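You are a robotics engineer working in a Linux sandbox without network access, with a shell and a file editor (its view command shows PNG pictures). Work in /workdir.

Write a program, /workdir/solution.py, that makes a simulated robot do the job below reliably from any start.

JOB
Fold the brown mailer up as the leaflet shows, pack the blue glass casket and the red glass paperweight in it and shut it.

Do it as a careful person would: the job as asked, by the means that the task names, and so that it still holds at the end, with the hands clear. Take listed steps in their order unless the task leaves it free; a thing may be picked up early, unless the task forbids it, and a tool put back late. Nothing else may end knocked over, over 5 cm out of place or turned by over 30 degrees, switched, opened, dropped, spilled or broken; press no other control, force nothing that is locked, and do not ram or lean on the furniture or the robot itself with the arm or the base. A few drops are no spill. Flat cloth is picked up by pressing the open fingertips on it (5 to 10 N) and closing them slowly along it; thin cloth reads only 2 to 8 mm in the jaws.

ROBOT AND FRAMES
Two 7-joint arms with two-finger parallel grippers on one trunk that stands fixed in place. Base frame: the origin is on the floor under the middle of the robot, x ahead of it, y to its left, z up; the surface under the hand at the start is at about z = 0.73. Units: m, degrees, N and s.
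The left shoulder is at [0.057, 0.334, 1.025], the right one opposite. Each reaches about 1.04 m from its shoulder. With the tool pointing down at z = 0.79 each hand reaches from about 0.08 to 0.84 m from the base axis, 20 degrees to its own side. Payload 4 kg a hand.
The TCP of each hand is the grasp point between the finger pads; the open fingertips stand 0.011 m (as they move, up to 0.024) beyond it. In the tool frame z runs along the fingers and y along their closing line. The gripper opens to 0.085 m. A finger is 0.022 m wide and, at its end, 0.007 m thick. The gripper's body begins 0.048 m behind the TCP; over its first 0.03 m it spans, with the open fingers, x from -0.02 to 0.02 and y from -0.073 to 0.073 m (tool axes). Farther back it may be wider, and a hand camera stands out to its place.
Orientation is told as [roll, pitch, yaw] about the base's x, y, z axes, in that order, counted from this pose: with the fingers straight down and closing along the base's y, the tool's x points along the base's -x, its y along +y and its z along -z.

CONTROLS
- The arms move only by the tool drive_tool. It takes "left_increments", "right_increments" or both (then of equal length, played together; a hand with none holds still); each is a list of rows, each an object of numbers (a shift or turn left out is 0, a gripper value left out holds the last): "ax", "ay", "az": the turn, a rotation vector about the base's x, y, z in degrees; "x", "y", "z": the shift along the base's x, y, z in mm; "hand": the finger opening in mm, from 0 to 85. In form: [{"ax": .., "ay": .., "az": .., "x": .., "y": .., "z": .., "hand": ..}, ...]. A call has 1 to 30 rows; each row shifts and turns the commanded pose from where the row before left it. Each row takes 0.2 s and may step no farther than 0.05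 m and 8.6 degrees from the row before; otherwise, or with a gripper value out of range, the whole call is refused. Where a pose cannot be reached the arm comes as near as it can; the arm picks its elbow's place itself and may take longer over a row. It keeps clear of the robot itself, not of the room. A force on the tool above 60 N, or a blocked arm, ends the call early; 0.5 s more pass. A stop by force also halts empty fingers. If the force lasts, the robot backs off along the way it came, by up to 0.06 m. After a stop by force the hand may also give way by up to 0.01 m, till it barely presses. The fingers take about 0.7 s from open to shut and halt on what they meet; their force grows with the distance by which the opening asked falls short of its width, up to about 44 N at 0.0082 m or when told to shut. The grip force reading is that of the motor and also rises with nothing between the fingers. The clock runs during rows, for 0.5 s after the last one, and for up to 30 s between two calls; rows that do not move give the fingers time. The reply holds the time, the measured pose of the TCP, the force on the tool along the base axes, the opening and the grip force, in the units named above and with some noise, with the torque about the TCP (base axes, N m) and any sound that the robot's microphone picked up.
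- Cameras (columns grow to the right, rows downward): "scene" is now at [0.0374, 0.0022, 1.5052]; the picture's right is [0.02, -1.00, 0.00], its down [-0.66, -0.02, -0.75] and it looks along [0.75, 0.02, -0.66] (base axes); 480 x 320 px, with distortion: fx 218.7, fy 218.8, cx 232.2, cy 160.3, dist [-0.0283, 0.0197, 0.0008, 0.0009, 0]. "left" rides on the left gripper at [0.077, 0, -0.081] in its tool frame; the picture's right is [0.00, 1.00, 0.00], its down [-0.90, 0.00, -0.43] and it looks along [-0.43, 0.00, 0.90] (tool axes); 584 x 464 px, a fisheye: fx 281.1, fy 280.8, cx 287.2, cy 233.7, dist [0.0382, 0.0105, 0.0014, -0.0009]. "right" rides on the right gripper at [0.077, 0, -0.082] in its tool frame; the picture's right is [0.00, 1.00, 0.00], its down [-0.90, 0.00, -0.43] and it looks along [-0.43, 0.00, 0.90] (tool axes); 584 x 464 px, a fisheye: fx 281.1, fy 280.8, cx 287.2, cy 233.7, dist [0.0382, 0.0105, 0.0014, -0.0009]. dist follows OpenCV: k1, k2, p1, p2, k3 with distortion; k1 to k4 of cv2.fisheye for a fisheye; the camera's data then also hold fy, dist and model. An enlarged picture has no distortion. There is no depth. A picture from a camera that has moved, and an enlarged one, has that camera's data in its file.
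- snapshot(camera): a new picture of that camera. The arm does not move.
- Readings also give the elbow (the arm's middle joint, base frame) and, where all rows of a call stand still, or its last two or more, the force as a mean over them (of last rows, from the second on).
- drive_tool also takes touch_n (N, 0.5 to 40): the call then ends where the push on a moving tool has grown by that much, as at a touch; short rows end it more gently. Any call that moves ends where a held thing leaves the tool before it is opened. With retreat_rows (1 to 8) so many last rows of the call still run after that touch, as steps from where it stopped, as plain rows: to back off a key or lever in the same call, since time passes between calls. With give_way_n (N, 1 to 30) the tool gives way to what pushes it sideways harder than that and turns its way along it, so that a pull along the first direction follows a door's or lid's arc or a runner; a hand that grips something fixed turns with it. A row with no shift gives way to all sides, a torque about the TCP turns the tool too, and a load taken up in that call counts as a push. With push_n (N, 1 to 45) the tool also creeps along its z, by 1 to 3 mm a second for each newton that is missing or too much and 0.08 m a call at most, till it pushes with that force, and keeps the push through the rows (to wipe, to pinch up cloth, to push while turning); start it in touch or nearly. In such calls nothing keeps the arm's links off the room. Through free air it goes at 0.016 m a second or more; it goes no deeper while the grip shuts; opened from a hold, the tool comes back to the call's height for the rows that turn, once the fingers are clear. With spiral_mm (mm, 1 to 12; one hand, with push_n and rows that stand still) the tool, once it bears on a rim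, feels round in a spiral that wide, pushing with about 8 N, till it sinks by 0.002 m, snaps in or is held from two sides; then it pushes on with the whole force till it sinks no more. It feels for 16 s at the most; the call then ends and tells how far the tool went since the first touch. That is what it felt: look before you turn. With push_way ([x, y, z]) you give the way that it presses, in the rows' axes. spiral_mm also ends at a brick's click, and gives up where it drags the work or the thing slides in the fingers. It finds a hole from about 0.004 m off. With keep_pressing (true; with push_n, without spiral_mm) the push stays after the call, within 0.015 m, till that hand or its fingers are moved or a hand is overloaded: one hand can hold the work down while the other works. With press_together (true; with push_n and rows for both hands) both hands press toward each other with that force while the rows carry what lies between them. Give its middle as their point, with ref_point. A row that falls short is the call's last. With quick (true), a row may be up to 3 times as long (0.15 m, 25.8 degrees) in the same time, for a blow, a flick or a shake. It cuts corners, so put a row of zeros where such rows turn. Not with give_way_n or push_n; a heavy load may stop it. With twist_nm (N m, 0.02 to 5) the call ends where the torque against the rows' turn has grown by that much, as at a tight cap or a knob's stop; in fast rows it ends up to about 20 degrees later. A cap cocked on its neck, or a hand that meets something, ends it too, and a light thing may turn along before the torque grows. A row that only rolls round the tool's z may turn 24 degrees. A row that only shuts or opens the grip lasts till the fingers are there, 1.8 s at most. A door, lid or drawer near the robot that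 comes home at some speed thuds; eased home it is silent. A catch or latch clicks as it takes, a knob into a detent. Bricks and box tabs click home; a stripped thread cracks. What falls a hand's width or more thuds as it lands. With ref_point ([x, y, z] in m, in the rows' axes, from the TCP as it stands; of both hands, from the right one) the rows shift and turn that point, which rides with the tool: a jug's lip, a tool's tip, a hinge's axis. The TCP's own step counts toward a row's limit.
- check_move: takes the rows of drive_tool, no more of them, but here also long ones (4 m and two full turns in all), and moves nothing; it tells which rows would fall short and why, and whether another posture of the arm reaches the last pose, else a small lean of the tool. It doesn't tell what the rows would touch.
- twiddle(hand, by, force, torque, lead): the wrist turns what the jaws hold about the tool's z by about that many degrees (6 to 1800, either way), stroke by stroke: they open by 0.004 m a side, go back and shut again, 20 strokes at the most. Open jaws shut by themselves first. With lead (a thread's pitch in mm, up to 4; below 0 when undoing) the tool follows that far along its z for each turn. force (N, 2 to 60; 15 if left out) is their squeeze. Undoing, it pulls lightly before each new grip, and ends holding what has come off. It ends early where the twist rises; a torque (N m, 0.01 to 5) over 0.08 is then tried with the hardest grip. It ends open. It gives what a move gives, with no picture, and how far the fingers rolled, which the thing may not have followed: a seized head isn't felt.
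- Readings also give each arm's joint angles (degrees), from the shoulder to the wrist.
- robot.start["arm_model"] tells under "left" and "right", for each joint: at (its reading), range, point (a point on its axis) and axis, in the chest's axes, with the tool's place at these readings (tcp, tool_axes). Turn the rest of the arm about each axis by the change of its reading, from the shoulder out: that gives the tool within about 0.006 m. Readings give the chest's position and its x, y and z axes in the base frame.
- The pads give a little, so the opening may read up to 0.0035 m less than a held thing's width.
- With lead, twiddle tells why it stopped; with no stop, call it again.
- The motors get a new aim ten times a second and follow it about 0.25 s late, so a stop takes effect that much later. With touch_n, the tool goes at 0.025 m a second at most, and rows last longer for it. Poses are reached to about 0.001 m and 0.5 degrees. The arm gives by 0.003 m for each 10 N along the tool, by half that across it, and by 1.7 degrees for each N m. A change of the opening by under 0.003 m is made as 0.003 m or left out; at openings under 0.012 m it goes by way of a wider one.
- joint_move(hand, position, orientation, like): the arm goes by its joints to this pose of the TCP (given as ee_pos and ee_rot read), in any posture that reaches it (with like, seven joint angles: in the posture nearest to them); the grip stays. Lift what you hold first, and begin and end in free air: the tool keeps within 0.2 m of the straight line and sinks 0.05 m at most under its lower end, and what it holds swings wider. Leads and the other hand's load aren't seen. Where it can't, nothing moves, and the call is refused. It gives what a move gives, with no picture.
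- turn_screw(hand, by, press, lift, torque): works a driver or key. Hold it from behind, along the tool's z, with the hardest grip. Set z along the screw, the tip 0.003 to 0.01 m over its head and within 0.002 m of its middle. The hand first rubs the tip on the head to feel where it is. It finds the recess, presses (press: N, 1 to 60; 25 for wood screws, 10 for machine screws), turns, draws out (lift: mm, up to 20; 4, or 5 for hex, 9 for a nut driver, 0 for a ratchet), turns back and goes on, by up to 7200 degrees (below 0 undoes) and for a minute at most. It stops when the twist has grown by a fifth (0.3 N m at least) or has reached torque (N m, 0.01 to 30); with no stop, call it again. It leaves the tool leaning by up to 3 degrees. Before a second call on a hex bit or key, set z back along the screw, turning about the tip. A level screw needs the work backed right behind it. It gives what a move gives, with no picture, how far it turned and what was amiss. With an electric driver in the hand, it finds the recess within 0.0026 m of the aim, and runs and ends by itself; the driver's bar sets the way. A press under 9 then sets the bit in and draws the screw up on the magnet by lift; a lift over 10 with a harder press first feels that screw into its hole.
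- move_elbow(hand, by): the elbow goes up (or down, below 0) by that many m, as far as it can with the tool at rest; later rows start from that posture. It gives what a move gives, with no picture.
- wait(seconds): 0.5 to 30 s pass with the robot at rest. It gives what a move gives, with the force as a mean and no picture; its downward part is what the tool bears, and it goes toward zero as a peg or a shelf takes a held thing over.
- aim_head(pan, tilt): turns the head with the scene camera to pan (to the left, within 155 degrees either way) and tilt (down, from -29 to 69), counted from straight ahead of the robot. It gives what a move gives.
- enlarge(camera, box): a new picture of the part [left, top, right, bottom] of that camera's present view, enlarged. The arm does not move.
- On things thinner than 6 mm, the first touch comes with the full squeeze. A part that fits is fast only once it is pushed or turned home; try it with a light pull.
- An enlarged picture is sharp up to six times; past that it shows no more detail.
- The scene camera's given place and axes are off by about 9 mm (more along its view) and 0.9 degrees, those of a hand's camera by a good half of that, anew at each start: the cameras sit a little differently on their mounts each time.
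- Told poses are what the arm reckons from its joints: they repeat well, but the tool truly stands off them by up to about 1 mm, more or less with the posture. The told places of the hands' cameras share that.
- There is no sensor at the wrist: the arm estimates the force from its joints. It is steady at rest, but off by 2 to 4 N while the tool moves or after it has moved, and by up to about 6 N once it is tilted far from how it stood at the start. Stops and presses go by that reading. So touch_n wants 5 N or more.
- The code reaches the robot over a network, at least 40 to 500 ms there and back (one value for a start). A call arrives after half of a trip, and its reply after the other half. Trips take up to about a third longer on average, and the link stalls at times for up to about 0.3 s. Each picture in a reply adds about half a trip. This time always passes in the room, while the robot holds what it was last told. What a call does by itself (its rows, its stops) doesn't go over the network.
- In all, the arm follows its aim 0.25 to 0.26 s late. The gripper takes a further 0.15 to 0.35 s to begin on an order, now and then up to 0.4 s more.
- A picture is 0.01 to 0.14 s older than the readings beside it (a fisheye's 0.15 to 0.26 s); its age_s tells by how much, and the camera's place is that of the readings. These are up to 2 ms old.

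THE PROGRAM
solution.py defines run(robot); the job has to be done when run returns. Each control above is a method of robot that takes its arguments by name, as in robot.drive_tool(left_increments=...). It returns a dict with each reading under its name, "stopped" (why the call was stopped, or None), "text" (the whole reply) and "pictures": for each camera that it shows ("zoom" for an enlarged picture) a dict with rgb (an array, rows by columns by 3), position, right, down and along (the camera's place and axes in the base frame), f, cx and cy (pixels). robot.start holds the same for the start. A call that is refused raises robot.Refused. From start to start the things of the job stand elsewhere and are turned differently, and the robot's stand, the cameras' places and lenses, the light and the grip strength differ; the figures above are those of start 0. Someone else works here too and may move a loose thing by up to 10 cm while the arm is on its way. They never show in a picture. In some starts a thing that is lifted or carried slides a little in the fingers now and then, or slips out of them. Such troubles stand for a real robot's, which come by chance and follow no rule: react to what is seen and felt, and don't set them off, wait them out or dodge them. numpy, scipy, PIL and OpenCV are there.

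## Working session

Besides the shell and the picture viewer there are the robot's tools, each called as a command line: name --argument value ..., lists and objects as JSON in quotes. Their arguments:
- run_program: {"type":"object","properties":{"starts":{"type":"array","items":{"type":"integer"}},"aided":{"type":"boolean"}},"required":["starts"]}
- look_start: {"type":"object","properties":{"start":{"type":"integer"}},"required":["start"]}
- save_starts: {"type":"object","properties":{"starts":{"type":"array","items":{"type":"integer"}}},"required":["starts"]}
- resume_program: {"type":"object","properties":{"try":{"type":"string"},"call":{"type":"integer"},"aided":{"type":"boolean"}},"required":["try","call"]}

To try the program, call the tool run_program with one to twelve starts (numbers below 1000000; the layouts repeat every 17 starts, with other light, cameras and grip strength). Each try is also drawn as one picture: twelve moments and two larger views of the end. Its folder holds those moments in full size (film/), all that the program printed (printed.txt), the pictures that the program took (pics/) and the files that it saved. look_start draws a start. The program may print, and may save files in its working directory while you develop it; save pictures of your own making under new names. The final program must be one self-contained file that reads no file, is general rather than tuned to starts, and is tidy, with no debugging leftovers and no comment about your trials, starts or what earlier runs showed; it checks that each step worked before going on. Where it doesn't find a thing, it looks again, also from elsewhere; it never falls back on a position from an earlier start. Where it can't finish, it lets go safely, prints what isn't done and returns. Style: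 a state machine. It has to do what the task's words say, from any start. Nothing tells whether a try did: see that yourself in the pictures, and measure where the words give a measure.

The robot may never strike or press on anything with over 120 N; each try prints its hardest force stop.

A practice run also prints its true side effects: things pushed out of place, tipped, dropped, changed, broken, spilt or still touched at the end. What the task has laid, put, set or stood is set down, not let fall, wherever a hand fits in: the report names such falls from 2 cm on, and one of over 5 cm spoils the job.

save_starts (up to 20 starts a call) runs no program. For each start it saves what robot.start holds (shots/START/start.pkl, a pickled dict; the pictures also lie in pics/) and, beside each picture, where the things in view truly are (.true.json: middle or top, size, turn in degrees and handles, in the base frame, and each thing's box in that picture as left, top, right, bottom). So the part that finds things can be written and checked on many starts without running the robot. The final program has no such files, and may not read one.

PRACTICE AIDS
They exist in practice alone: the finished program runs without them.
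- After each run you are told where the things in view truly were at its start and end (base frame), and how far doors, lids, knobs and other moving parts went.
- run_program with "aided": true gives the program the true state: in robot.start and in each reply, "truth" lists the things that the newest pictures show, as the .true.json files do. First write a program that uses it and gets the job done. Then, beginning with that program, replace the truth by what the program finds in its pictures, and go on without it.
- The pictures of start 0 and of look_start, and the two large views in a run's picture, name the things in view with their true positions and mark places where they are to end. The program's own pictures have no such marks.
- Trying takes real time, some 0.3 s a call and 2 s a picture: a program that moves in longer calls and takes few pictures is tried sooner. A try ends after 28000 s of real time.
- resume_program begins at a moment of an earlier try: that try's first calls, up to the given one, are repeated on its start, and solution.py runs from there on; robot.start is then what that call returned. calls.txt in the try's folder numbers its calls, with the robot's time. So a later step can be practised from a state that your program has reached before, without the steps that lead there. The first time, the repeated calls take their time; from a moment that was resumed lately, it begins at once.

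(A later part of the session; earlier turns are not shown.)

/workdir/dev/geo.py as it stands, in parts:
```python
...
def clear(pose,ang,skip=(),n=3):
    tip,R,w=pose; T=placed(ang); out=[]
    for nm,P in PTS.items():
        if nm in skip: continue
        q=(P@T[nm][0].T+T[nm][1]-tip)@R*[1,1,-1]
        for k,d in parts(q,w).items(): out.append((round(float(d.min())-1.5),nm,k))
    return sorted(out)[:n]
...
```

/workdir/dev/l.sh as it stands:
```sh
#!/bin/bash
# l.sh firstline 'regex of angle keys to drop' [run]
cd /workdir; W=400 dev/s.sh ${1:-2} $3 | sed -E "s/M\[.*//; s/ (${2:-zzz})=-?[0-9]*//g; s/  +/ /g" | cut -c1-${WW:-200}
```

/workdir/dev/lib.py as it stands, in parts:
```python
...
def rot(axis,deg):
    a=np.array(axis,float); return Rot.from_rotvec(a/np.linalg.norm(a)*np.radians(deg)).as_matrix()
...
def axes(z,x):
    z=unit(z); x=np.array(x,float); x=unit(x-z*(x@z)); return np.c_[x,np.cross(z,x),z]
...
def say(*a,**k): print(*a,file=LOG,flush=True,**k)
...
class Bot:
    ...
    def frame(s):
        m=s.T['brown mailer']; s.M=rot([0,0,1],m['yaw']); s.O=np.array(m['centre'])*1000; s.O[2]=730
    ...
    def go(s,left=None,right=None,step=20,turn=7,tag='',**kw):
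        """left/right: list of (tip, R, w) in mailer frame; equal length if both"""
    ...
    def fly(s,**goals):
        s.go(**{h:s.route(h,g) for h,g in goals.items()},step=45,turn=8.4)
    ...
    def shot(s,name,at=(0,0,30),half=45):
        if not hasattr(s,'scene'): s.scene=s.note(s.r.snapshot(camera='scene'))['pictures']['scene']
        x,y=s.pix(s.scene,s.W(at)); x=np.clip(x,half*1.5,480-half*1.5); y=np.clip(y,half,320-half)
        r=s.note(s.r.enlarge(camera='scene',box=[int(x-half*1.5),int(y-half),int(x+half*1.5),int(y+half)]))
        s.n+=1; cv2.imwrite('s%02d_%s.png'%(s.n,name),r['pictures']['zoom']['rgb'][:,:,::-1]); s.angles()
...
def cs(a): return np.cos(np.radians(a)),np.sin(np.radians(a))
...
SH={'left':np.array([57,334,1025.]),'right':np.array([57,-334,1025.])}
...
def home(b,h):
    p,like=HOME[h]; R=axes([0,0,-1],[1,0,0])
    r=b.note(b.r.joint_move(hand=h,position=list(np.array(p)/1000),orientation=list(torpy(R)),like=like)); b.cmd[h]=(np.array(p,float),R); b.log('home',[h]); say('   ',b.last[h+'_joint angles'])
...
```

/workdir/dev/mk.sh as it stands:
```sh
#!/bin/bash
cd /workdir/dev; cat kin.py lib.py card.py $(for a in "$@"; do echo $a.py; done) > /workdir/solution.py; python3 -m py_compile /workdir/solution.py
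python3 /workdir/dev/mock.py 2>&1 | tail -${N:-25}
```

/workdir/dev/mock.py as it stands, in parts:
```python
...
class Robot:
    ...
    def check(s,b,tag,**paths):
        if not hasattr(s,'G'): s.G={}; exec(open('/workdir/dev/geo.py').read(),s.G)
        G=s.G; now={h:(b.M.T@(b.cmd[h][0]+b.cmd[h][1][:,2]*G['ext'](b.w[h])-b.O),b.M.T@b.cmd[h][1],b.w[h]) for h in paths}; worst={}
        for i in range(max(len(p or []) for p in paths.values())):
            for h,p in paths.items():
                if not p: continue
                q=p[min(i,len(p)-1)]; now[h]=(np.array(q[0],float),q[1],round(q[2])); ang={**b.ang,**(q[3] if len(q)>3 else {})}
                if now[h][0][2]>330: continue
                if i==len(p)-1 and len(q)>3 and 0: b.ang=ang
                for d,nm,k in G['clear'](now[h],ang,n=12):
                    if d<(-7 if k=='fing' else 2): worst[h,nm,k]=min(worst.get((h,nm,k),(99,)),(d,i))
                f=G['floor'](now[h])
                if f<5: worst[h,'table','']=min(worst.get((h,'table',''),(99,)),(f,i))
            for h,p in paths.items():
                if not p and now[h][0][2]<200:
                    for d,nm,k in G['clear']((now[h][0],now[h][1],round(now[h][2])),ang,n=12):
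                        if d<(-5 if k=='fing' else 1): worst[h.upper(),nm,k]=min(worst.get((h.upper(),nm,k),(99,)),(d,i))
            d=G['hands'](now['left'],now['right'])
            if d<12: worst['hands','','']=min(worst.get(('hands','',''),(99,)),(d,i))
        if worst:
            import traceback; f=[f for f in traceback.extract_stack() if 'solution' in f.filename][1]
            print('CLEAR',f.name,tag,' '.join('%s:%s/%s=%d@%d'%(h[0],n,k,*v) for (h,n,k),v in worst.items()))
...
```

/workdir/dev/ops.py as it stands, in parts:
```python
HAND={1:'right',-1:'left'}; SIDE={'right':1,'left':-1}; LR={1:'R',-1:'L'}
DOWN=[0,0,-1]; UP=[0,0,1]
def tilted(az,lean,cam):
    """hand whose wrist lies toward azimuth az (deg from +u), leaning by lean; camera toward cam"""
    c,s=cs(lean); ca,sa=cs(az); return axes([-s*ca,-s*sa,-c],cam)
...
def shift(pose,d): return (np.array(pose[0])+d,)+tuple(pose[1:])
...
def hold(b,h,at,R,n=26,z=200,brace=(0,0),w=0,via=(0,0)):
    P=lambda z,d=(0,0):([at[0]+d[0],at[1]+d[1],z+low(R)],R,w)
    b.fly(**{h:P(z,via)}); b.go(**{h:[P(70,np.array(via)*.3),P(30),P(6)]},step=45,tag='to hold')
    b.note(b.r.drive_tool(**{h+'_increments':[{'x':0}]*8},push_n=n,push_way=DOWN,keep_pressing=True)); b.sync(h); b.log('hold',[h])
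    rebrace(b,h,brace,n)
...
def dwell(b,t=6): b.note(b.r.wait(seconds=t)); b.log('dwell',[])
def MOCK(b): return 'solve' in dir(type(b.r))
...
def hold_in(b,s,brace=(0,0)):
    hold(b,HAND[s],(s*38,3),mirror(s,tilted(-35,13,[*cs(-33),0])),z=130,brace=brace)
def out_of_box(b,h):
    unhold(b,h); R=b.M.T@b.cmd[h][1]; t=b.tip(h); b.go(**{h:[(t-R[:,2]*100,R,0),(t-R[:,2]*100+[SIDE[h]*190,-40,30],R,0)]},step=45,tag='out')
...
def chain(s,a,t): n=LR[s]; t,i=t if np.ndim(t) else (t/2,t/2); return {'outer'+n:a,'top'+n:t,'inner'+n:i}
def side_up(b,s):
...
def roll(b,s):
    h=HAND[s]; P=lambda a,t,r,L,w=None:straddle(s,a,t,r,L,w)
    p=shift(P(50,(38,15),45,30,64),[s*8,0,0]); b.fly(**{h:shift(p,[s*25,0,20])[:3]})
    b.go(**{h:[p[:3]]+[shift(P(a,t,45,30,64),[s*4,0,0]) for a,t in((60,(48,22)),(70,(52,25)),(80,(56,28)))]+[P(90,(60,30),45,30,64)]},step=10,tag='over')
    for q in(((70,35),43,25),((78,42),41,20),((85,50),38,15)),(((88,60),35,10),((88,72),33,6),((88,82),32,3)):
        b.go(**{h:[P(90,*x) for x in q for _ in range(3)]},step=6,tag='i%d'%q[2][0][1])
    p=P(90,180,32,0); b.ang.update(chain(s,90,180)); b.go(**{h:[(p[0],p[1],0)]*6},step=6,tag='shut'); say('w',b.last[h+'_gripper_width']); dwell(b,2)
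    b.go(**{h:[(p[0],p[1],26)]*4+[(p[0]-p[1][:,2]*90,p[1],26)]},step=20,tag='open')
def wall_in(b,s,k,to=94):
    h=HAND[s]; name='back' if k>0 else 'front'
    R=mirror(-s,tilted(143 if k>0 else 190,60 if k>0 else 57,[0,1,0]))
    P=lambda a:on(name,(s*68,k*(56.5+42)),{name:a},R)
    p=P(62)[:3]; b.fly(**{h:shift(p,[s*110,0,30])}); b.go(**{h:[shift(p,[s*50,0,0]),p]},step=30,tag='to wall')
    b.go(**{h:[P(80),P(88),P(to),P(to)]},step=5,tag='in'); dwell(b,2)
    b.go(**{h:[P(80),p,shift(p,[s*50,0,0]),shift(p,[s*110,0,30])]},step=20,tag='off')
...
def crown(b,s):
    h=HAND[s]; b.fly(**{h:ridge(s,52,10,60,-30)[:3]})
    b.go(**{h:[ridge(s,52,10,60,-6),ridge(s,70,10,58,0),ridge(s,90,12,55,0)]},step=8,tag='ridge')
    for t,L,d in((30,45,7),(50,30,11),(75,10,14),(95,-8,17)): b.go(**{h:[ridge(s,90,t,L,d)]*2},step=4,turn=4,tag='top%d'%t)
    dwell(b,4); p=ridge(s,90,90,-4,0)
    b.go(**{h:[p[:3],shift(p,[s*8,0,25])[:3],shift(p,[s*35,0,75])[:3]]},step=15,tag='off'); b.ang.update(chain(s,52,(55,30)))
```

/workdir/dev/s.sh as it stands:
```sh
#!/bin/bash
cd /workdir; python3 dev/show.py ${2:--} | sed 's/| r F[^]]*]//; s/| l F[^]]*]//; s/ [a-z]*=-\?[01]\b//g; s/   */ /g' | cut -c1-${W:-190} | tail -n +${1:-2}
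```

```bash
cd /workdir; dev/l.sh 2 'llw|lbe|lfe|rbe|rfe'
```

```text
left tool i58
i58 t=419 | r tip[74.2 2.1 36.2] F[ 2. -2.7 0.8] bw=85 fw=86 riw=52 row=90 rwt=93 
w 0.0326
i68 t=420 | r tip[78.1 3. 34.7] F[0.9 1.1 2.7] bw=85 fw=86 riw=63 row=90 rwt=95 
w 0.0243
left tool i80
i80 t=423 | r tip[80.3 2.9 38.1] F[0.9 0.3 2.9] bw=85 fw=86 riw=66 row=89 rwt=95 
w 0.0208
i92 t=425 | r tip[81. 0.5 40.3] F[-3.3 1.1 -2.4] bw=85 fw=86 riw=70 row=89 rwt=94 
w 0.0192
i99 t=427 | r tip[84.1 0.6 43.1] F[-0.7 -4.1 -4.3] bw=85 fw=86 riw=97 row=89 rwt=75 
w 0.0141
shut t=429 | r tip[85.9 1.3 44.1] F[ 2. -3.8 -2.9] bw=85 fw=86 riw=110 row=90 rwt=70 
w 0.0096
down t=431 | r tip[85.7 1.4 44. ] F[ 7.2 -7.8 14.2] ERR[ 0.6 -0.8 8.7] bw=85 fw=86 riw=110 row=90 rwt=70 
dwell t=434 bw=85 fw=86 riw=110 row=90 rwt=70 
ease t=436 | r tip[85.1 2.1 35.6] F[ 1.6 -2.4 2. ] bw=85 fw=86 riw=104 row=90 rwt=75 
open t=439 | r tip[ 85.5 -31.6 119.3] F[ 0.8 -1.1 0. ] bw=85 fw=86 riw=104 row=90 rwt=76 
```

```bash
cd /workdir/dev; cat > e15.py <<'E'
def run(robot):
    b=Bot(robot); b.frame(); s=1; h='right'
    R=rot([1,0,0],15)@rot([0,1,0],-s*5)@axes(DOWN,[0,1,0]); P=lambda z:([s*81,0,z],R,0)
    b.go(right=[P(110)]*3+[P(82)],step=15,tag='over')
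    for z in (72,66,60,54):
        b.go(right=[P(z)]*2,step=3,tag='z%d'%z); say(b.last['text'][-150:].replace('\n',' / '))
    dwell(b,4); b.go(right=[P(82)],step=5,tag='off'); dwell(b,10)
    b.fly(right=([260,-60,170],tilted(0,10,[0,1,0]),0)); out_of_box(b,'left'); b.shot('rolled',(60,0,40),25)
E
cat kin.py lib.py card.py ops.py e15.py > ../solution.py;  tail -1 ../runs/040*/calls.txt
```

```text
165 438.9 s drive_tool
```

resume_program --try "040_start5" --call 165 --aided true

```text
start 5: the program ran to its end; ended at 472 s after 13 calls; force stops 0; side effects: none; picture: runs/041_start5/film.png
truly, at the start (base frame, m): brown mailer middle [0.465, 0.213, 0.731], turned -93.0 degrees; blue glass casket middle [0.581, -0.246, 0.752], turned -134.0 degrees; brown mailer inside top [0.469, 0.213, 0.733], turned -93.0 degrees; red glass paperweight middle [0.513, -0.166, 0.75], turned 124.0 degrees; brown mailer left back ear middle [0.561, 0.318, 0.731], turned to 0.0 degrees (shut 90.0, open 0.0); brown mailer left wall top middle [0.475, 0.373, 0.731], turned to 0.0 degrees (shut 90.0, open 0.0); brown mailer left lid wing middle [0.65, 0.304, 0.731], turned to 0.0 degrees (shut 90.0, open 0.0); brown mailer left inner wall middle [0.477, 0.409, 0.731], turned to 0.0 degrees (shut 90.0, open 0.0); brown mailer left outer wall middle [0.473, 0.335, 0.731], turned to -0.0 degrees (shut 90.0, open 0.0); brown mailer back wall middle [0.556, 0.208, 0.731], turned to -0.0 degrees (shut 90.0, open 0.0); brown mailer lid middle [0.645, 0.202, 0.731], turned to -0.0 degrees (shut 90.0, open 0.0); brown mailer left front ear middle [0.383, 0.328, 0.731], turned to -0.0 degrees (shut 90.0, open 0.0); brown mailer tuck flap middle [0.729,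 0.197, 0.731], turned to -0.0 degrees (shut 90.0, open 0.0); brown mailer right inner wall middle [0.454, 0.017, 0.731], turned to 0.0 degrees (shut 90.0, open 0.0); order board middle [0.552, -0.212, 0.735], turned -140.0 degrees; brown mailer front wall middle [0.375, 0.218, 0.731], turned to 0.0 degrees (shut 90.0, open 0.0)
truly, at the end (base frame, m): brown mailer middle [0.455, 0.207, 0.731], turned -95.0 degrees; blue glass casket middle [0.581, -0.246, 0.752], turned -134.0 degrees; brown mailer inside top [0.459, 0.206, 0.733], turned -95.0 degrees; red glass paperweight middle [0.513, -0.166, 0.75], turned 124.0 degrees; brown mailer left inner wall middle [0.473, 0.403, 0.732], turned to -0.0 degrees (shut 90.0, open 0.0); brown mailer left lid wing middle [0.524, 0.303, 0.854], turned to 1.4 degrees (shut 90.0, open 0.0); brown mailer left wall top middle [0.469, 0.366, 0.732], turned to 0.0 degrees (shut 90.0, open 0.0); brown mailer right lid wing middle [0.506, 0.1, 0.854], turned to 0.2 degrees (shut 90.0, open 0.0); brown mailer left front ear middle [0.43, 0.296, 0.765], turned to 85.3 degrees (shut 90.0, open 0.0); brown mailer left outer wall middle [0.466, 0.329, 0.732], turned to 0.3 degrees (shut 90.0, open 0.0); brown mailer right wall top middle [0.447, 0.122, 0.799], turned to 93.8 degrees (shut 90.0, open 0.0); brown mailer left back ear middle [0.495, 0.291, 0.765], turned to 84.4 degrees (shut 90.0, open 0.0); brown mailer right front ear middle [0.415, 0.125, 0.765], turned to 89.5 degrees (shut 90.0, open 0.0); brown mailer right outer wall middle [0.447, 0.119, 0.766], turned to 89.6 degrees (shut 90.0, open 0.0); brown mailer right inner wall middle [0.447, 0.126, 0.766], turned to 85.6 degrees (shut 90.0, open 0.0); brown mailer right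 back ear middle [0.479, 0.119, 0.765], turned to 89.5 degrees (shut 90.0, open 0.0)
truly, parts that move: brown mailer left back ear turns from 90 (shut) to 0 (open) degrees: 0 at the start, 0 to 84.5 on the way, 84.4 at the end; brown mailer left wall top turns from 90 (shut) to 0 (open) degrees: 0 at the start, 0 to 0.1 on the way, 0 at the end; brown mailer left lid wing turns from 90 (shut) to 0 (open) degrees: 0 at the start, 0 to 1.4 on the way, 1.4 at the end; brown mailer left inner wall turns from 90 (shut) to 0 (open) degrees: 0 at the start, 0 to 0 on the way, -0 at the end; brown mailer left outer wall turns from 90 (shut) to 0 (open) degrees: -0 at the start, -0 to 0.4 on the way, 0.3 at the end; brown mailer back wall turns from 90 (shut) to 0 (open) degrees: -0 at the start, -0 to 88 on the way, 88 at the end; brown mailer lid turns from 90 (shut) to 0 (open) degrees: -0 at the start, -0 to 0.6 on the way, 0.4 at the end; brown mailer left front ear turns from 90 (shut) to 0 (open) degrees: -0 at the start, -0 to 85.4 on the way, 85.3 at the end
```

```bash
cd /workdir; WW=260 dev/l.sh 2 'llw|lbe|lfe|rbe|rfe'
```

```text
over t=441 | r tip[80.8 0.1 81.8] F[-0.3 -1.5 0.9] bw=85 fw=86 riw=103 row=90 rwt=76 
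z72 t=443 | r tip[79.8 0.2 73.6] F[ 0.7 -0.9 4.7] heard: click, click bw=87 fw=87 riw=99 row=90 rwt=81 
0.0003, -0.0001, 1.0247] / chest axes: [[1.0, 0.0, 0.0004], [0.0, 1.0, 0.0002], [-0.0004, -0.0002, 1.0]] / head pan, tilt: [0.2, 56.9] / heard: click, click
z66 t=444 | r tip[78.6 0.3 72.3] F[ 1.4 -1.8 11. ] ERR[-2.3 0.3 6.3] bw=88 fw=88 riw=99 row=90 rwt=81 
] / chest position: [-0.0004, -0.0001, 1.0247] / chest axes: [[1.0, 0.0, 0.0005], [0.0, 1.0, 0.0002], [-0.0005, -0.0002, 1.0]] / head pan, tilt: [0.2, 56.9]
z60 t=446 | r tip[77.7 0.4 70.7] F[ 3.7 -4.4 18.9] ERR[-3.1 0.5 10.7] bw=88 fw=88 riw=89 row=90 rwt=92 
] / chest position: [-0.0007, -0.0003, 1.0249] / chest axes: [[1.0, 0.0, 0.0007], [0.0, 1.0, 0.0003], [-0.0007, -0.0003, 1.0]] / head pan, tilt: [0.2, 56.9]
z54 t=447 | r tip[77.5 0.2 69.8] F[ 5. -5.8 26.4] ERR[-3.3 0.2 15.9] bw=88 fw=88 riw=86 row=90 rwt=94 
] / chest position: [-0.0009, -0.0003, 1.0249] / chest axes: [[1.0, 0.0, 0.0008], [0.0, 1.0, 0.0003], [-0.0008, -0.0003, 1.0]] / head pan, tilt: [0.2, 56.9]
dwell t=452 bw=88 fw=88 riw=85 row=90 rwt=95 
off t=454 | r tip[80.5 -0. 81.4] F[ 0.7 -1.1 1. ] bw=88 fw=88 riw=86 row=90 rwt=94 
dwell t=464 bw=88 fw=88 riw=86 row=90 rwt=94 
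out t=471 | l tip[-244.6 -53.5 150.7] F[-0.5 -0.2 0.9] riw=86 row=90 rwt=94 
 riw=86 row=90 rwt=94 
```

View /workdir/tmp/m.png

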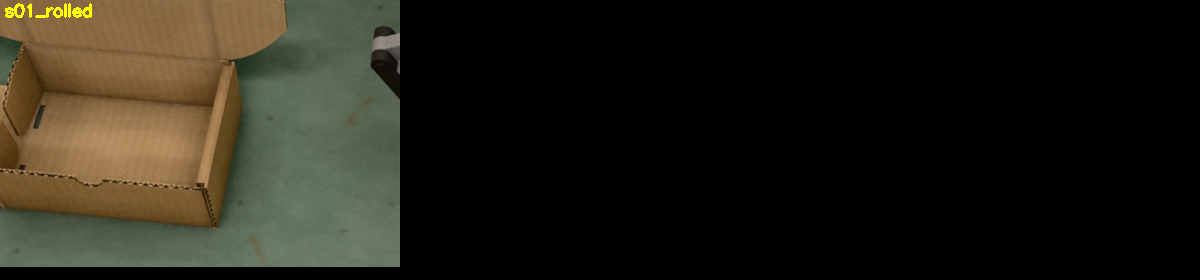

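```bash
cd /workdir/dev
python3 - <<'E'
s=open('ops.py').read()
i=s.index('    for q in(((70,35),43,25)'); j=s.index('def wall_in')
s=s[:i]+'''    for q in(((70,35),43,25),((78,42),42,20),((85,50),42,15)),(((90,58),42,10),((90,68),42,6)),(((85,80),38,3),((80,92),33,1),((80,99),30,0)):
        b.go(**{h:[P(90,*x) for x in q for _ in range(3)]},step=6,tag='i%d'%q[-1][0][1])
    p=P(90,180,28,0); p=(p[0],p[1],0); b.ang.update(chain(s,90,180))
    for i in range(3):
        b.go(**{h:[p]*5},step=6,tag='shut'); say('w',b.last[h+'_gripper_width'])
        if b.last[h+'_gripper_width']<.0115: break
        p=shift(p,[0,0,4])
    p=shift(P(90,180,28,0),[0,0,-10]); b.go(**{h:[(p[0],p[1],0)]*2},step=4); b.go(**{h:[(p[0],p[1],14)]*4},tag='ease')
    b.go(**{h:[(p[0],p[1],26)]*4+[(p[0]-p[1][:,2]*70,p[1],26)]},step=20,tag='open')
def seat(b,s):
    h=HAND[s]; R=rot([1,0,0],15)@rot([0,1,0],-s*5)@axes(DOWN,[0,1,0]); P=lambda z:([s*83,0,z],R,0)
    b.go(**{h:[P(100)]*4+[P(82)]},step=15); b.go(**{h:[P(58)]*4},step=3,tag='seat'); b.go(**{h:[P(100)]},step=10,tag='off')
def side(b,s):
    side_up(b,s); crown(b,s); roll(b,s); seat(b,s)
'''+s[j:]
open('ops.py','w').write(s)
E
cat > e14.py <<'E'
def run(robot):
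    b=Bot(robot); b.frame()
    if MOCK(b):
        for h in SH: home(b,h)
    b.w={'left':0,'right':0}; b.ang={'back':88,'front':88,**{k+n:86 for k in('bear','fear') for n in 'LR'},**chain(1,90,180)}
    hold_in(b,1,brace=(4,0)); side(b,-1)
    b.fly(left=([-260,-60,170],tilted(180,10,[0,1,0]),0)); out_of_box(b,'right'); b.shot('rolled',(0,30,90),55)
E
N=60 ./mk.sh ops e14 | cut -c1-170; tail -2 ../runs/041*/calls.txt
```

```text
CLEAR hold_in to hold r:innerR/link=-6@2 r:topR/link=-6@2 r:outerR/link=-2@2 r:innerR/body=-1@2 r:outerR/body=-1@2 r:topR/body=-1@2
CLEAR side  R:innerR/link=-4@0 R:topR/link=-4@0 R:innerR/body=-1@0 R:topR/body=-1@0 R:outerR/body=0@0 R:outerR/link=0@0
CLEAR side down R:innerR/link=-4@0 R:topR/link=-4@0 R:innerR/body=-1@0 R:topR/body=-1@0 R:outerR/body=0@0 R:outerR/link=0@0
CLEAR side pry R:innerR/link=-4@0 R:topR/link=-4@0 R:innerR/body=-1@0 R:topR/body=-1@0 R:outerR/body=0@0 R:outerR/link=0@0
CLEAR side again R:innerR/link=-4@0 R:topR/link=-4@0 R:innerR/body=-1@0 R:topR/body=-1@0 R:outerR/body=0@0 R:outerR/link=0@0
CLEAR side 45 R:innerR/link=-4@0 R:topR/link=-4@0 R:innerR/body=-1@0 R:topR/body=-1@0 R:outerR/body=0@0 R:outerR/link=0@0
CLEAR side up27 R:innerR/link=-4@0 R:topR/link=-4@0 R:innerR/body=-1@0 R:topR/body=-1@0 R:outerR/body=0@0 R:outerR/link=0@0
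CLEAR side up65 R:innerR/link=-4@0 R:topR/link=-4@0 R:innerR/body=-1@0 R:topR/body=-1@0 R:outerR/body=0@0 R:outerR/link=0@0
CLEAR side up91 R:innerR/link=-4@0 R:topR/link=-4@0 R:innerR/body=-1@0 R:topR/body=-1@0 R:outerR/body=0@0 R:outerR/link=0@0
CLEAR side off R:innerR/link=-4@0 R:topR/link=-4@0 R:innerR/body=-1@0 R:topR/body=-1@0 R:outerR/body=0@0 R:outerR/link=0@0
CLEAR side  R:innerR/link=-4@0 R:topR/link=-4@0 R:innerR/body=-1@0 R:topR/body=-1@0 R:outerR/body=0@0 R:outerR/link=0@0
CLEAR side ridge R:innerR/link=-4@0 R:topR/link=-4@0 R:innerR/body=-1@0 R:topR/body=-1@0 R:outerR/body=0@0 R:outerR/link=0@0
CLEAR side top30 R:innerR/link=-4@0 R:topR/link=-4@0 R:innerR/body=-1@0 R:topR/body=-1@0 R:outerR/body=0@0 R:outerR/link=0@0
CLEAR side top50 R:innerR/link=-4@0 R:topR/link=-4@0 R:innerR/body=-1@0 R:topR/body=-1@0 R:outerR/body=0@0 R:outerR/link=0@0
CLEAR side top75 R:innerR/link=-4@0 R:topR/link=-4@0 R:innerR/body=-1@0 R:topR/body=-1@0 R:outerR/body=0@0 R:outerR/link=0@0
CLEAR side top95 l:topL/fing=-8@0 R:innerR/link=-4@0 R:topR/link=-4@0 R:innerR/body=-1@0 R:topR/body=-1@0 R:outerR/body=0@0 R:outerR/link=0@0
CLEAR side off R:innerR/link=-4@0 R:topR/link=-4@0 R:innerR/body=-1@0 R:topR/body=-1@0 R:outerR/body=0@0 R:outerR/link=0@0
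CLEAR side  R:innerR/link=-4@0 R:topR/link=-4@0 R:innerR/body=-1@0 R:topR/body=-1@0 R:outerR/body=0@0 R:outerR/link=0@0
CLEAR side over R:innerR/link=-4@0 R:topR/link=-4@0 R:innerR/body=-1@0 R:topR/body=-1@0 R:outerR/body=0@0 R:outerR/link=0@0
CLEAR side i50 R:innerR/link=-4@0 R:topR/link=-4@0 R:innerR/body=-1@0 R:topR/body=-1@0 R:outerR/body=0@0 R:outerR/link=0@0
CLEAR side i68 R:innerR/link=-4@0 R:topR/link=-4@0 R:innerR/body=-1@0 R:topR/body=-1@0 R:outerR/body=0@0 R:outerR/link=0@0
CLEAR side i99 l:outerL/link=0@3 l:topL/link=0@3 R:innerR/link=-4@0 R:topR/link=-4@0 R:innerR/body=-1@0 R:topR/body=-1@0 R:outerR/body=0@0 R:outerR/link=0@0 l:innerL/link
CLEAR side shut R:innerR/link=-4@0 R:topR/link=-4@0 R:innerR/body=-1@0 R:topR/body=-1@0 R:outerR/body=0@0 R:outerR/link=0@0
CLEAR side  l:fearL/link=-1@0 l:innerL/link=-1@0 l:outerL/link=-1@0 l:topL/link=-1@0 R:innerR/link=-4@0 R:topR/link=-4@0 R:innerR/body=-1@0 R:topR/body=-1@0 R:outerR/body
CLEAR side ease R:innerR/link=-4@0 R:topR/link=-4@0 R:innerR/body=-1@0 R:topR/body=-1@0 R:outerR/body=0@0 R:outerR/link=0@0
CLEAR side open R:innerR/link=-4@0 R:topR/link=-4@0 R:innerR/body=-1@0 R:topR/body=-1@0 R:outerR/body=0@0 R:outerR/link=0@0
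CLEAR side  l:tuck/cam=-3@4 R:innerR/link=-4@0 R:topR/link=-4@0 R:innerR/body=-1@0 R:topR/body=-1@0 R:outerR/body=0@0 R:outerR/link=0@0
CLEAR side seat l:tuck/cam=-3@0 l:lid/cam=0@0 R:innerR/link=-4@0 R:topR/link=-4@0 R:innerR/body=-1@0 R:topR/body=-1@0 R:outerR/body=0@0 R:outerR/link=0@0
CLEAR side off l:tuck/cam=-2@0 R:innerR/link=-4@0 R:topR/link=-4@0 R:innerR/body=-1@0 R:topR/body=-1@0 R:outerR/body=0@0 R:outerR/link=0@0
CLEAR fly  R:innerR/link=-4@0 R:topR/link=-4@0 R:innerR/body=-1@0 R:topR/body=-1@0 R:outerR/body=0@0 R:outerR/link=0@0
UNREACH left [0.4 0.4 0.9] [ -63.   32.  -60.  110. -153.  -52.  173.] [('run', 370), ('fly', 105), ('go', 82)]
UNREACH right [ 0.4 -0.   0.9] [  8.  24. -42. 108.  21.  42. 173.] [('run', 370), ('out_of_box', 305), ('go', 82)]
mock ok 42 calls 86 s
177 471.4 s snapshot
178 471.8 s enlarge
```

```bash
cd /workdir/dev; python3 - <<'E'
s=open('mock.py').read()
s=s.replace("        if worst:\n","        s.seen=getattr(s,'seen',set()); worst={k:v for k,v in worst.items() if (k,v[0]) not in s.seen}; s.seen|={(k,v[0]) for k,v in worst.items()}\n        if os.environ.get('J'): print(tag,*[h[0]+str(np.round(s.st[h+'_joint angles']).astype(int)) for h in paths if paths[h]])\n        if worst:\n")
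open('mock.py','w').write(s)
s=open('ops.py').read()
s=s.replace("hold(b,HAND[s],(s*38,3)","hold(b,HAND[s],(s*33,3)").replace("R=rot([1,0,0],15)@rot([0,1,0],-s*5)@axes(DOWN,[0,1,0]); P=lambda z:([s*83,0,z],R,0)","R=rot([1,0,0],22)@rot([0,1,0],-s*5)@axes(DOWN,[0,1,0]); P=lambda z:([s*83,4,z+2],R,0)")
open('ops.py','w').write(s)
E
J=1 N=60 ./mk.sh ops e14 | cut -c1-170
```

```text
 r[  0  10  -2 104   0  66  -2]
to hold r[ 31  52 -43  71  40  58 157]
CLEAR hold_in to hold r:innerR/link=-3@2 r:topR/link=-3@2 r:innerR/body=-1@2 r:topR/body=-1@2
 l[-16  12  -2 102   0  66  14]
CLEAR side  R:innerR/link=-1@0 R:topR/link=-1@0 R:innerR/body=0@0 R:topR/body=0@0
down l[  2  27  17 106   3  45 -76]
pry l[ -1  42  14 112   1  25 -77]
again l[  4  36  15 112   2  31 -81]
45 l[-16  42   3 108  -4  30 -66]
up27 l[-11  37   3 109  -4  34 -70]
up65 l[ -6  29   3 111  -4  37 -75]
up91 l[-14  26  -7 113 -16  39 -66]
off l[-17  29 -15 118 -27  32 -58]
 l[-23  27  -3 105 -15  50 -56]
ridge l[-49  61 -15  89 -34  75 -24]
top30 l[-42  54 -16 102 -40  62 -22]
top50 l[-37  47 -14 108 -41  52 -25]
top75 l[-26  38 -10 115 -40  40 -32]
top95 l[ -1  30   4 120 -30  26 -55]
CLEAR side top95 l:topL/fing=-8@0
off l[ 32  33  28 120 -14  23 -83]
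 l[ 24  20  27 116  -9  39 -80]
over l[-54  35 -24 118 -42  36  68]
i50 l[-52  48 -46 131 -67   3  84]
i68 l[-45  48 -54 134 -65 -21  76]
i99 l[-35  45 -50 135 -66 -28  72]
CLEAR side i99 l:outerL/link=0@3 l:topL/link=0@3 l:innerL/link=1@6
shut l[-27  39 -44 135 -72 -28  74]
 l[-26  38 -42 135 -71 -27  73]
CLEAR side  l:fearL/link=-1@0 l:innerL/link=-1@0 l:outerL/link=-1@0 l:topL/link=-1@0
ease l[-25  40 -42 135 -67 -28  69]
open l[-24  40 -40 135 -67 -27  68]
 l[ -21   22  -33  136 -101  -13   99]
seat l[ -9  26 -26 132 -96 -20  89]
off l[ -6  30 -23 134 -80 -20  73]
 l[  -8   23  -24  131 -109  -19  103]
UNREACH left [0.4 0.4 0.9] [ -65.   32.  -61.  112. -153.  -50.  173.] [('run', 370), ('fly', 105), ('go', 82)]
out r[ 35  57 -33  75  39  46 156]
mock ok 42 calls 86 s
```

```bash
cd /workdir/dev; sed -i "s/b.fly(left=(\[-260,-60,170\],tilted(180,10,\[0,1,0\]),0)); out_of_box(b,'right')/say(b.last['left_joint angles']); b.go(left=[(b.tip('left')+[-120,0,80],b.M.T@b.cmd['left'][1],0)],step=40); home(b,'left'); out_of_box(b,'right')/" e14.py; ./mk.sh ops e14 | tail -3
```

```text
CLEAR side i99 l:outerL/link=0@3 l:topL/link=0@3 l:innerL/link=1@6
CLEAR side  l:fearL/link=-1@0 l:innerL/link=-1@0 l:outerL/link=-1@0 l:topL/link=-1@0
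mock ok 43 calls 85 s
```

resume_program --try "041_start5" --call 178 --aided true

```text
start 5: the program ran to its end; ended at 572 s after 40 calls; force stops 0; side effects: none; picture: runs/042_start5/film.png
truly, at the start (base frame, m): brown mailer middle [0.465, 0.213, 0.731], turned -93.0 degrees; blue glass casket middle [0.581, -0.246, 0.752], turned -134.0 degrees; brown mailer inside top [0.469, 0.213, 0.733], turned -93.0 degrees; red glass paperweight middle [0.513, -0.166, 0.75], turned 124.0 degrees; brown mailer left back ear middle [0.561, 0.318, 0.731], turned to 0.0 degrees (shut 90.0, open 0.0); brown mailer left wall top middle [0.475, 0.373, 0.731], turned to 0.0 degrees (shut 90.0, open 0.0); brown mailer left lid wing middle [0.65, 0.304, 0.731], turned to 0.0 degrees (shut 90.0, open 0.0); brown mailer left inner wall middle [0.477, 0.409, 0.731], turned to 0.0 degrees (shut 90.0, open 0.0); brown mailer left outer wall middle [0.473, 0.335, 0.731], turned to -0.0 degrees (shut 90.0, open 0.0); brown mailer back wall middle [0.556, 0.208, 0.731], turned to -0.0 degrees (shut 90.0, open 0.0); brown mailer lid middle [0.645, 0.202, 0.731], turned to -0.0 degrees (shut 90.0, open 0.0); brown mailer left front ear middle [0.383, 0.328, 0.731], turned to -0.0 degrees (shut 90.0, open 0.0); brown mailer tuck flap middle [0.729, 0.197, 0.731], turned to -0.0 degrees (shut 90.0, open 0.0); brown mailer right inner wall middle [0.454, 0.017, 0.731], turned to 0.0 degrees (shut 90.0, open 0.0); order board middle [0.552, -0.212, 0.735], turned -140.0 degrees; brown mailer front wall middle [0.375, 0.218, 0.731], turned to 0.0 degrees (shut 90.0, open 0.0)
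truly, at the end (base frame, m): brown mailer middle [0.453, 0.204, 0.732], turned -96.0 degrees; blue glass casket middle [0.581, -0.246, 0.752], turned -134.0 degrees; brown mailer inside top [0.457, 0.204, 0.733], turned -96.0 degrees; red glass paperweight middle [0.513, -0.166, 0.75], turned 124.0 degrees; brown mailer right lid wing middle [0.499, 0.096, 0.854], turned to 0.1 degrees (shut 90.0, open 0.0); brown mailer right wall top middle [0.443, 0.12, 0.799], turned to 93.5 degrees (shut 90.0, open 0.0); brown mailer right front ear middle [0.412, 0.123, 0.764], turned to 89.5 degrees (shut 90.0, open 0.0); brown mailer right outer wall middle [0.443, 0.116, 0.766], turned to 89.6 degrees (shut 90.0, open 0.0); brown mailer left lid wing middle [0.521, 0.299, 0.854], turned to 1.5 degrees (shut 90.0, open 0.0); brown mailer right inner wall middle [0.444, 0.123, 0.766], turned to 85.8 degrees (shut 90.0, open 0.0); brown mailer left wall top middle [0.463, 0.289, 0.799], turned to 94.8 degrees (shut 90.0, open 0.0); brown mailer tuck flap middle [0.511, 0.198, 0.94], turned to 0.1 degrees (shut 90.0, open 0.0); brown mailer left front ear middle [0.431, 0.292, 0.764], turned to 89.5 degrees (shut 90.0, open 0.0); brown mailer left outer wall middle [0.463, 0.292, 0.766], turned to 89.6 degrees (shut 90.0, open 0.0); brown mailer lid middle [0.51, 0.198, 0.854], turned to 0.2 degrees (shut 90.0, open 0.0); brown mailer left inner wall middle [0.462, 0.286, 0.765], turned to 85.5 degrees (shut 90.0, open 0.0)
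truly, parts that move: brown mailer left back ear turns from 90 (shut) to 0 (open) degrees: 0 at the start, 0 to 90.5 on the way, 89.5 at the end; brown mailer left wall top turns from 90 (shut) to 0 (open) degrees: 0 at the start, -0.1 to 99.1 on the way, 94.8 at the end; brown mailer left lid wing turns from 90 (shut) to 0 (open) degrees: 0 at the start, 0 to 1.5 on the way, 1.5 at the end; brown mailer left inner wall turns from 90 (shut) to 0 (open) degrees: 0 at the start, 0 to 105.5 on the way, 85.5 at the end; brown mailer left outer wall turns from 90 (shut) to 0 (open) degrees: -0 at the start, -0 to 90.4 on the way, 89.6 at the end; brown mailer back wall turns from 90 (shut) to 0 (open) degrees: -0 at the start, -0 to 89.2 on the way, 89.2 at the end; brown mailer lid turns from 90 (shut) to 0 (open) degrees: -0 at the start, -0 to 0.6 on the way, 0.2 at the end; brown mailer left front ear turns from 90 (shut) to 0 (open) degrees: -0 at the start, -0 to 90.2 on the way, 89.5 at the end
```

```bash
cd /workdir; WW=200 dev/l.sh 4 'llw|lbe|lfe|rbe|rfe|riw|row|rwt'; tail -2 runs/042*/calls.txt
```

```text
brace t=482 | r tip[32.2 2.8 4.7] F[ 1.6 0.8 25.3] bw=88 fw=88 
down t=486 | l tip[-249.4 -0.3 1.4] F[-1.1 0. 7. ] bw=88 fw=88 
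pry t=490 | l tip[-225.7 -0.7 43.3] F[-12.2 -1.3 4.8] ERR[-5.2 -0.7 2.2] bw=88 fw=88 liw=23 lwt=14 
again t=492 | l tip[-247.9 -0.1 -0.4] F[-0.9 0.7 1.1] bw=88 fw=88 liw=6 
45 t=495 | l tip[-218.3 -0.1 39. ] F[-5.5 -0.4 2.4] bw=88 fw=88 liw=33 lwt=14 
up27 t=498 | l tip[-178.5 -0.1 84.9] F[-3.3 0.4 0. ] bw=88 fw=88 liw=43 low=23 lwt=14 
up65 t=500 | l tip[-105.8 1.4 111.6] F[-3. 0. 2.4] bw=88 fw=88 liw=44 low=63 lwt=12 
up91 t=502 | l tip[-39.6 2.7 93.8] F[-2.2 -0.2 3.9] bw=88 fw=88 liw=55 low=90 lwt=15 
dwell t=506 bw=88 fw=88 liw=55 low=90 lwt=14 
off t=509 | l tip[-198.2 1.6 130.5] F[ 0.4 -0.9 0.3] bw=88 fw=88 liw=29 lwt=4 
ridge t=515 | l tip[-89.7 0.4 73.8] F[-2.7 -2.4 0.2] bw=88 fw=88 liw=29 low=90 lwt=5 
top30 t=516 | l tip[-88.2 0.8 73.5] F[-11.1 -6.1 11.9] ERR[-6. 0. 3.2] bw=88 fw=88 liw=32 low=90 lwt=18 
top50 t=518 | l tip[-84.5 0.8 71.5] F[-11.2 -7.9 21.2] ERR[-4.9 -0.7 6.6] bw=88 fw=88 liw=30 low=90 lwt=60 
top75 t=520 | l tip[-83.9 1.7 70.3] F[-6. -9. 29.8] ERR[-2.8 -0.2 11.7] bw=88 fw=88 liw=30 low=90 lwt=84 
top95 t=522 | l tip[-84.3 2.3 69.7] F[-1.6 -9.8 43.1] ERR[ 0.9 -0.1 15.9] bw=88 fw=88 liw=29 low=90 lwt=99 
dwell t=527 bw=88 fw=88 liw=29 low=90 lwt=99 
off t=529 | l tip[-118.5 0.5 144.5] F[0.1 0.4 1.2] bw=88 fw=88 liw=30 lwt=58 
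over t=537 | l tip[-66.3 1.4 60.5] F[-2.6 -0.7 3.4] bw=88 fw=88 liw=32 low=84 lwt=64 
i50 t=540 | l tip[-71. 1.8 39. ] F[-0. 1.5 2.7] bw=88 fw=88 liw=42 low=88 lwt=92 
i68 t=542 | l tip[-77.7 1.8 32.4] F[1.1 0.3 1.8] bw=88 fw=88 liw=60 low=89 lwt=98 
i99 t=545 | l tip[-83.6 0.7 41.6] F[ 3.9 -0.9 -1.7] bw=88 fw=88 liw=89 low=89 lwt=80 
shut t=548 | l tip[-86.3 0.9 43.1] F[-0.4 -1.6 1.1] bw=88 fw=88 liw=106 low=90 lwt=75 
w 0.0096
 t=549 | l tip[-86. 1.3 42.2] F[-0.2 -7.2 21.5] ERR[-1. -1.1 6.8] heard: click, click bw=88 fw=88 liw=100 low=90 lwt=80 
ease t=552 | l tip[-85.8 1.6 33.6] F[-1.6 -0.1 2.4] bw=89 fw=89 liw=99 low=90 lwt=80 
open t=555 | l tip[-86. -24.8 99.4] F[-0.1 1.9 1.4] bw=89 fw=89 liw=99 low=90 lwt=80 
seat t=560 | l tip[-83.5 4.5 73.1] F[ 1.6 -8.2 42.3] ERR[-0.6 0.2 13. ] bw=89 fw=89 liw=86 low=90 lwt=95 
off t=562 | l tip[-83.9 4.2 100.5] F[-1.3 -0.5 1.4] bw=89 fw=89 liw=86 low=90 lwt=95 
[39.9, 22.6, 36.4, 134.2, -53.1, 8.6, 47.5]
home t=567 | l tip[-209.1 -53.8 245.8] F[0.3 0.3 0.5] bw=89 fw=89 liw=86 low=90 
 [-21.0, 11.8, -8.1, 102.3, 1.8, 66.0, 12.2]
out t=572 | r tip[244.4 -54.9 143.1] F[-1. -2.5 0.4] low=90 lwt=95 
 low=90 lwt=95 

217 571.9 s snapshot
218 572.3 s enlarge
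```

View /workdir/tmp/m.png

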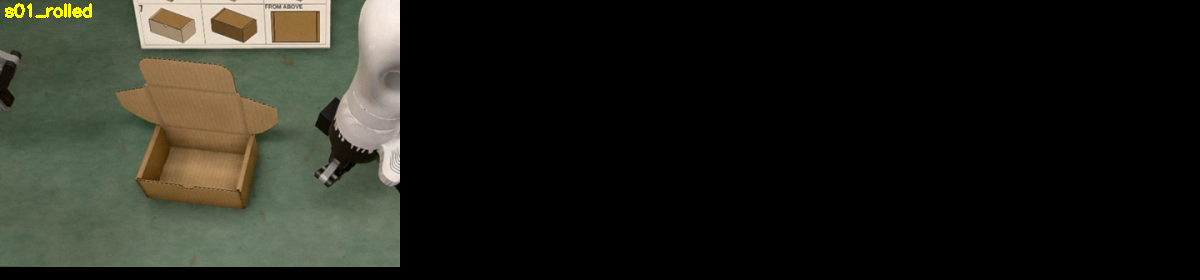

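```bash
cd /workdir/dev
cat > t1.py <<'E'
exec(open('geo.py').read())
ang={'back':90,'front':90,**{k+n:90 for k in('bear','fear') for n in 'LR'},**chain(1,90,180),**chain(-1,90,180)}
for a in (9,12):
 for th in (0,6,10,13,16,20):
  c,s=cs(th); row=[]
  for fl in (0,15):
    R=rot([0,1,0],-th)@rot([1,0,0],fl)@axes(DOWN,[0,1,0])
    for ui in range(30,-30,-1):   # inner bottom edge
        tip=np.array([ui+27*c-a*s,0,3.5+27*s+a*c])
        if clear((tip,R,60),ang,skip=('base','lid','tuck','wingR','wingL','back','front'),n=1)[0][0]>=2: row.append(ui+27); break
  print(a,th,row)
E
python3 t1.py; python3 - <<'E'
import json
for i in range(17):
    T={}
    for c in('scene','left','right'):
        for t in json.load(open(f'/workdir/shots/{i}/pics/000_{c}.true.json'))['things']: T[t['name']]=t
    print(i,*[(T[n]['size'],[round(x,2) for x in T[n]['centre'][:2]],round(T[n]['yaw'])) if n in T else None for n in('blue glass casket','red glass paperweight')])
E
```

```text
9 0 [15, 14]
9 6 [25, 23]
9 10 [33, 28]
9 13 [39, 34]
9 16 [44, 39]
9 20 [48, 46]
12 0 [16, 14]
12 6 [28, 23]
12 10 [36, 31]
12 13 [41, 36]
12 16 [45, 42]
12 20 [49, 48]
0 ([0.054, 0.086, 0.024], [0.65, -0.05], -48) ([0.06, 0.053, 0.021], [0.57, -0.11], -150)
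1 ([0.054, 0.086, 0.024], [0.72, -0.14], 73) ([0.06, 0.053, 0.021], [0.81, -0.18], -29)
2 ([0.054, 0.086, 0.024], [0.67, -0.27], 1) ([0.06, 0.053, 0.021], [0.66, -0.37], -101)
3 ([0.054, 0.086, 0.024], [0.52, -0.08], 109) ([0.06, 0.053, 0.021], [0.62, -0.06], 7)
4 ([0.054, 0.086, 0.024], [0.53, -0.08], -72) ([0.06, 0.053, 0.021], [0.43, -0.1], -174)
5 ([0.054, 0.086, 0.024], [0.58, -0.25], -134) ([0.06, 0.053, 0.021], [0.51, -0.17], 124)
6 ([0.054, 0.086, 0.024], [0.63, -0.11], 64) ([0.06, 0.053, 0.021], [0.72, -0.17], -38)
7 ([0.054, 0.086, 0.024], [0.5, -0.15], -4) ([0.06, 0.053, 0.021], [0.48, -0.25], -106)
8 ([0.054, 0.086, 0.024], [0.69, -0.05], 11) ([0.06, 0.053, 0.021], [0.69, -0.15], -91)
9 ([0.054, 0.086, 0.024], [0.52, -0.1], 105) ([0.06, 0.053, 0.021], [0.62, -0.08], 3)
10 ([0.054, 0.086, 0.024], [0.53, -0.22], 30) ([0.06, 0.053, 0.021], [0.57, -0.32], -72)
11 ([0.054, 0.086, 0.024], [0.55, -0.26], -157) ([0.06, 0.053, 0.021], [0.52, -0.15], 101)
12 ([0.054, 0.086, 0.024], [0.56, -0.21], -166) ([0.06, 0.053, 0.021], [0.55, -0.1], 92)
13 ([0.054, 0.086, 0.024], [0.66, -0.1], 22) ([0.06, 0.053, 0.021], [0.69, -0.2], -80)
14 ([0.054, 0.086, 0.024], [0.54, -0.22], -71) ([0.06, 0.053, 0.021], [0.44, -0.24], -173)
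15 ([0.054, 0.086, 0.024], [0.68, -0.21], -84) ([0.06, 0.053, 0.021], [0.57, -0.21], 174)
16 ([0.054, 0.086, 0.024], [0.62, -0.27], -128) ([0.06, 0.053, 0.021], [0.54, -0.2], 130)
```

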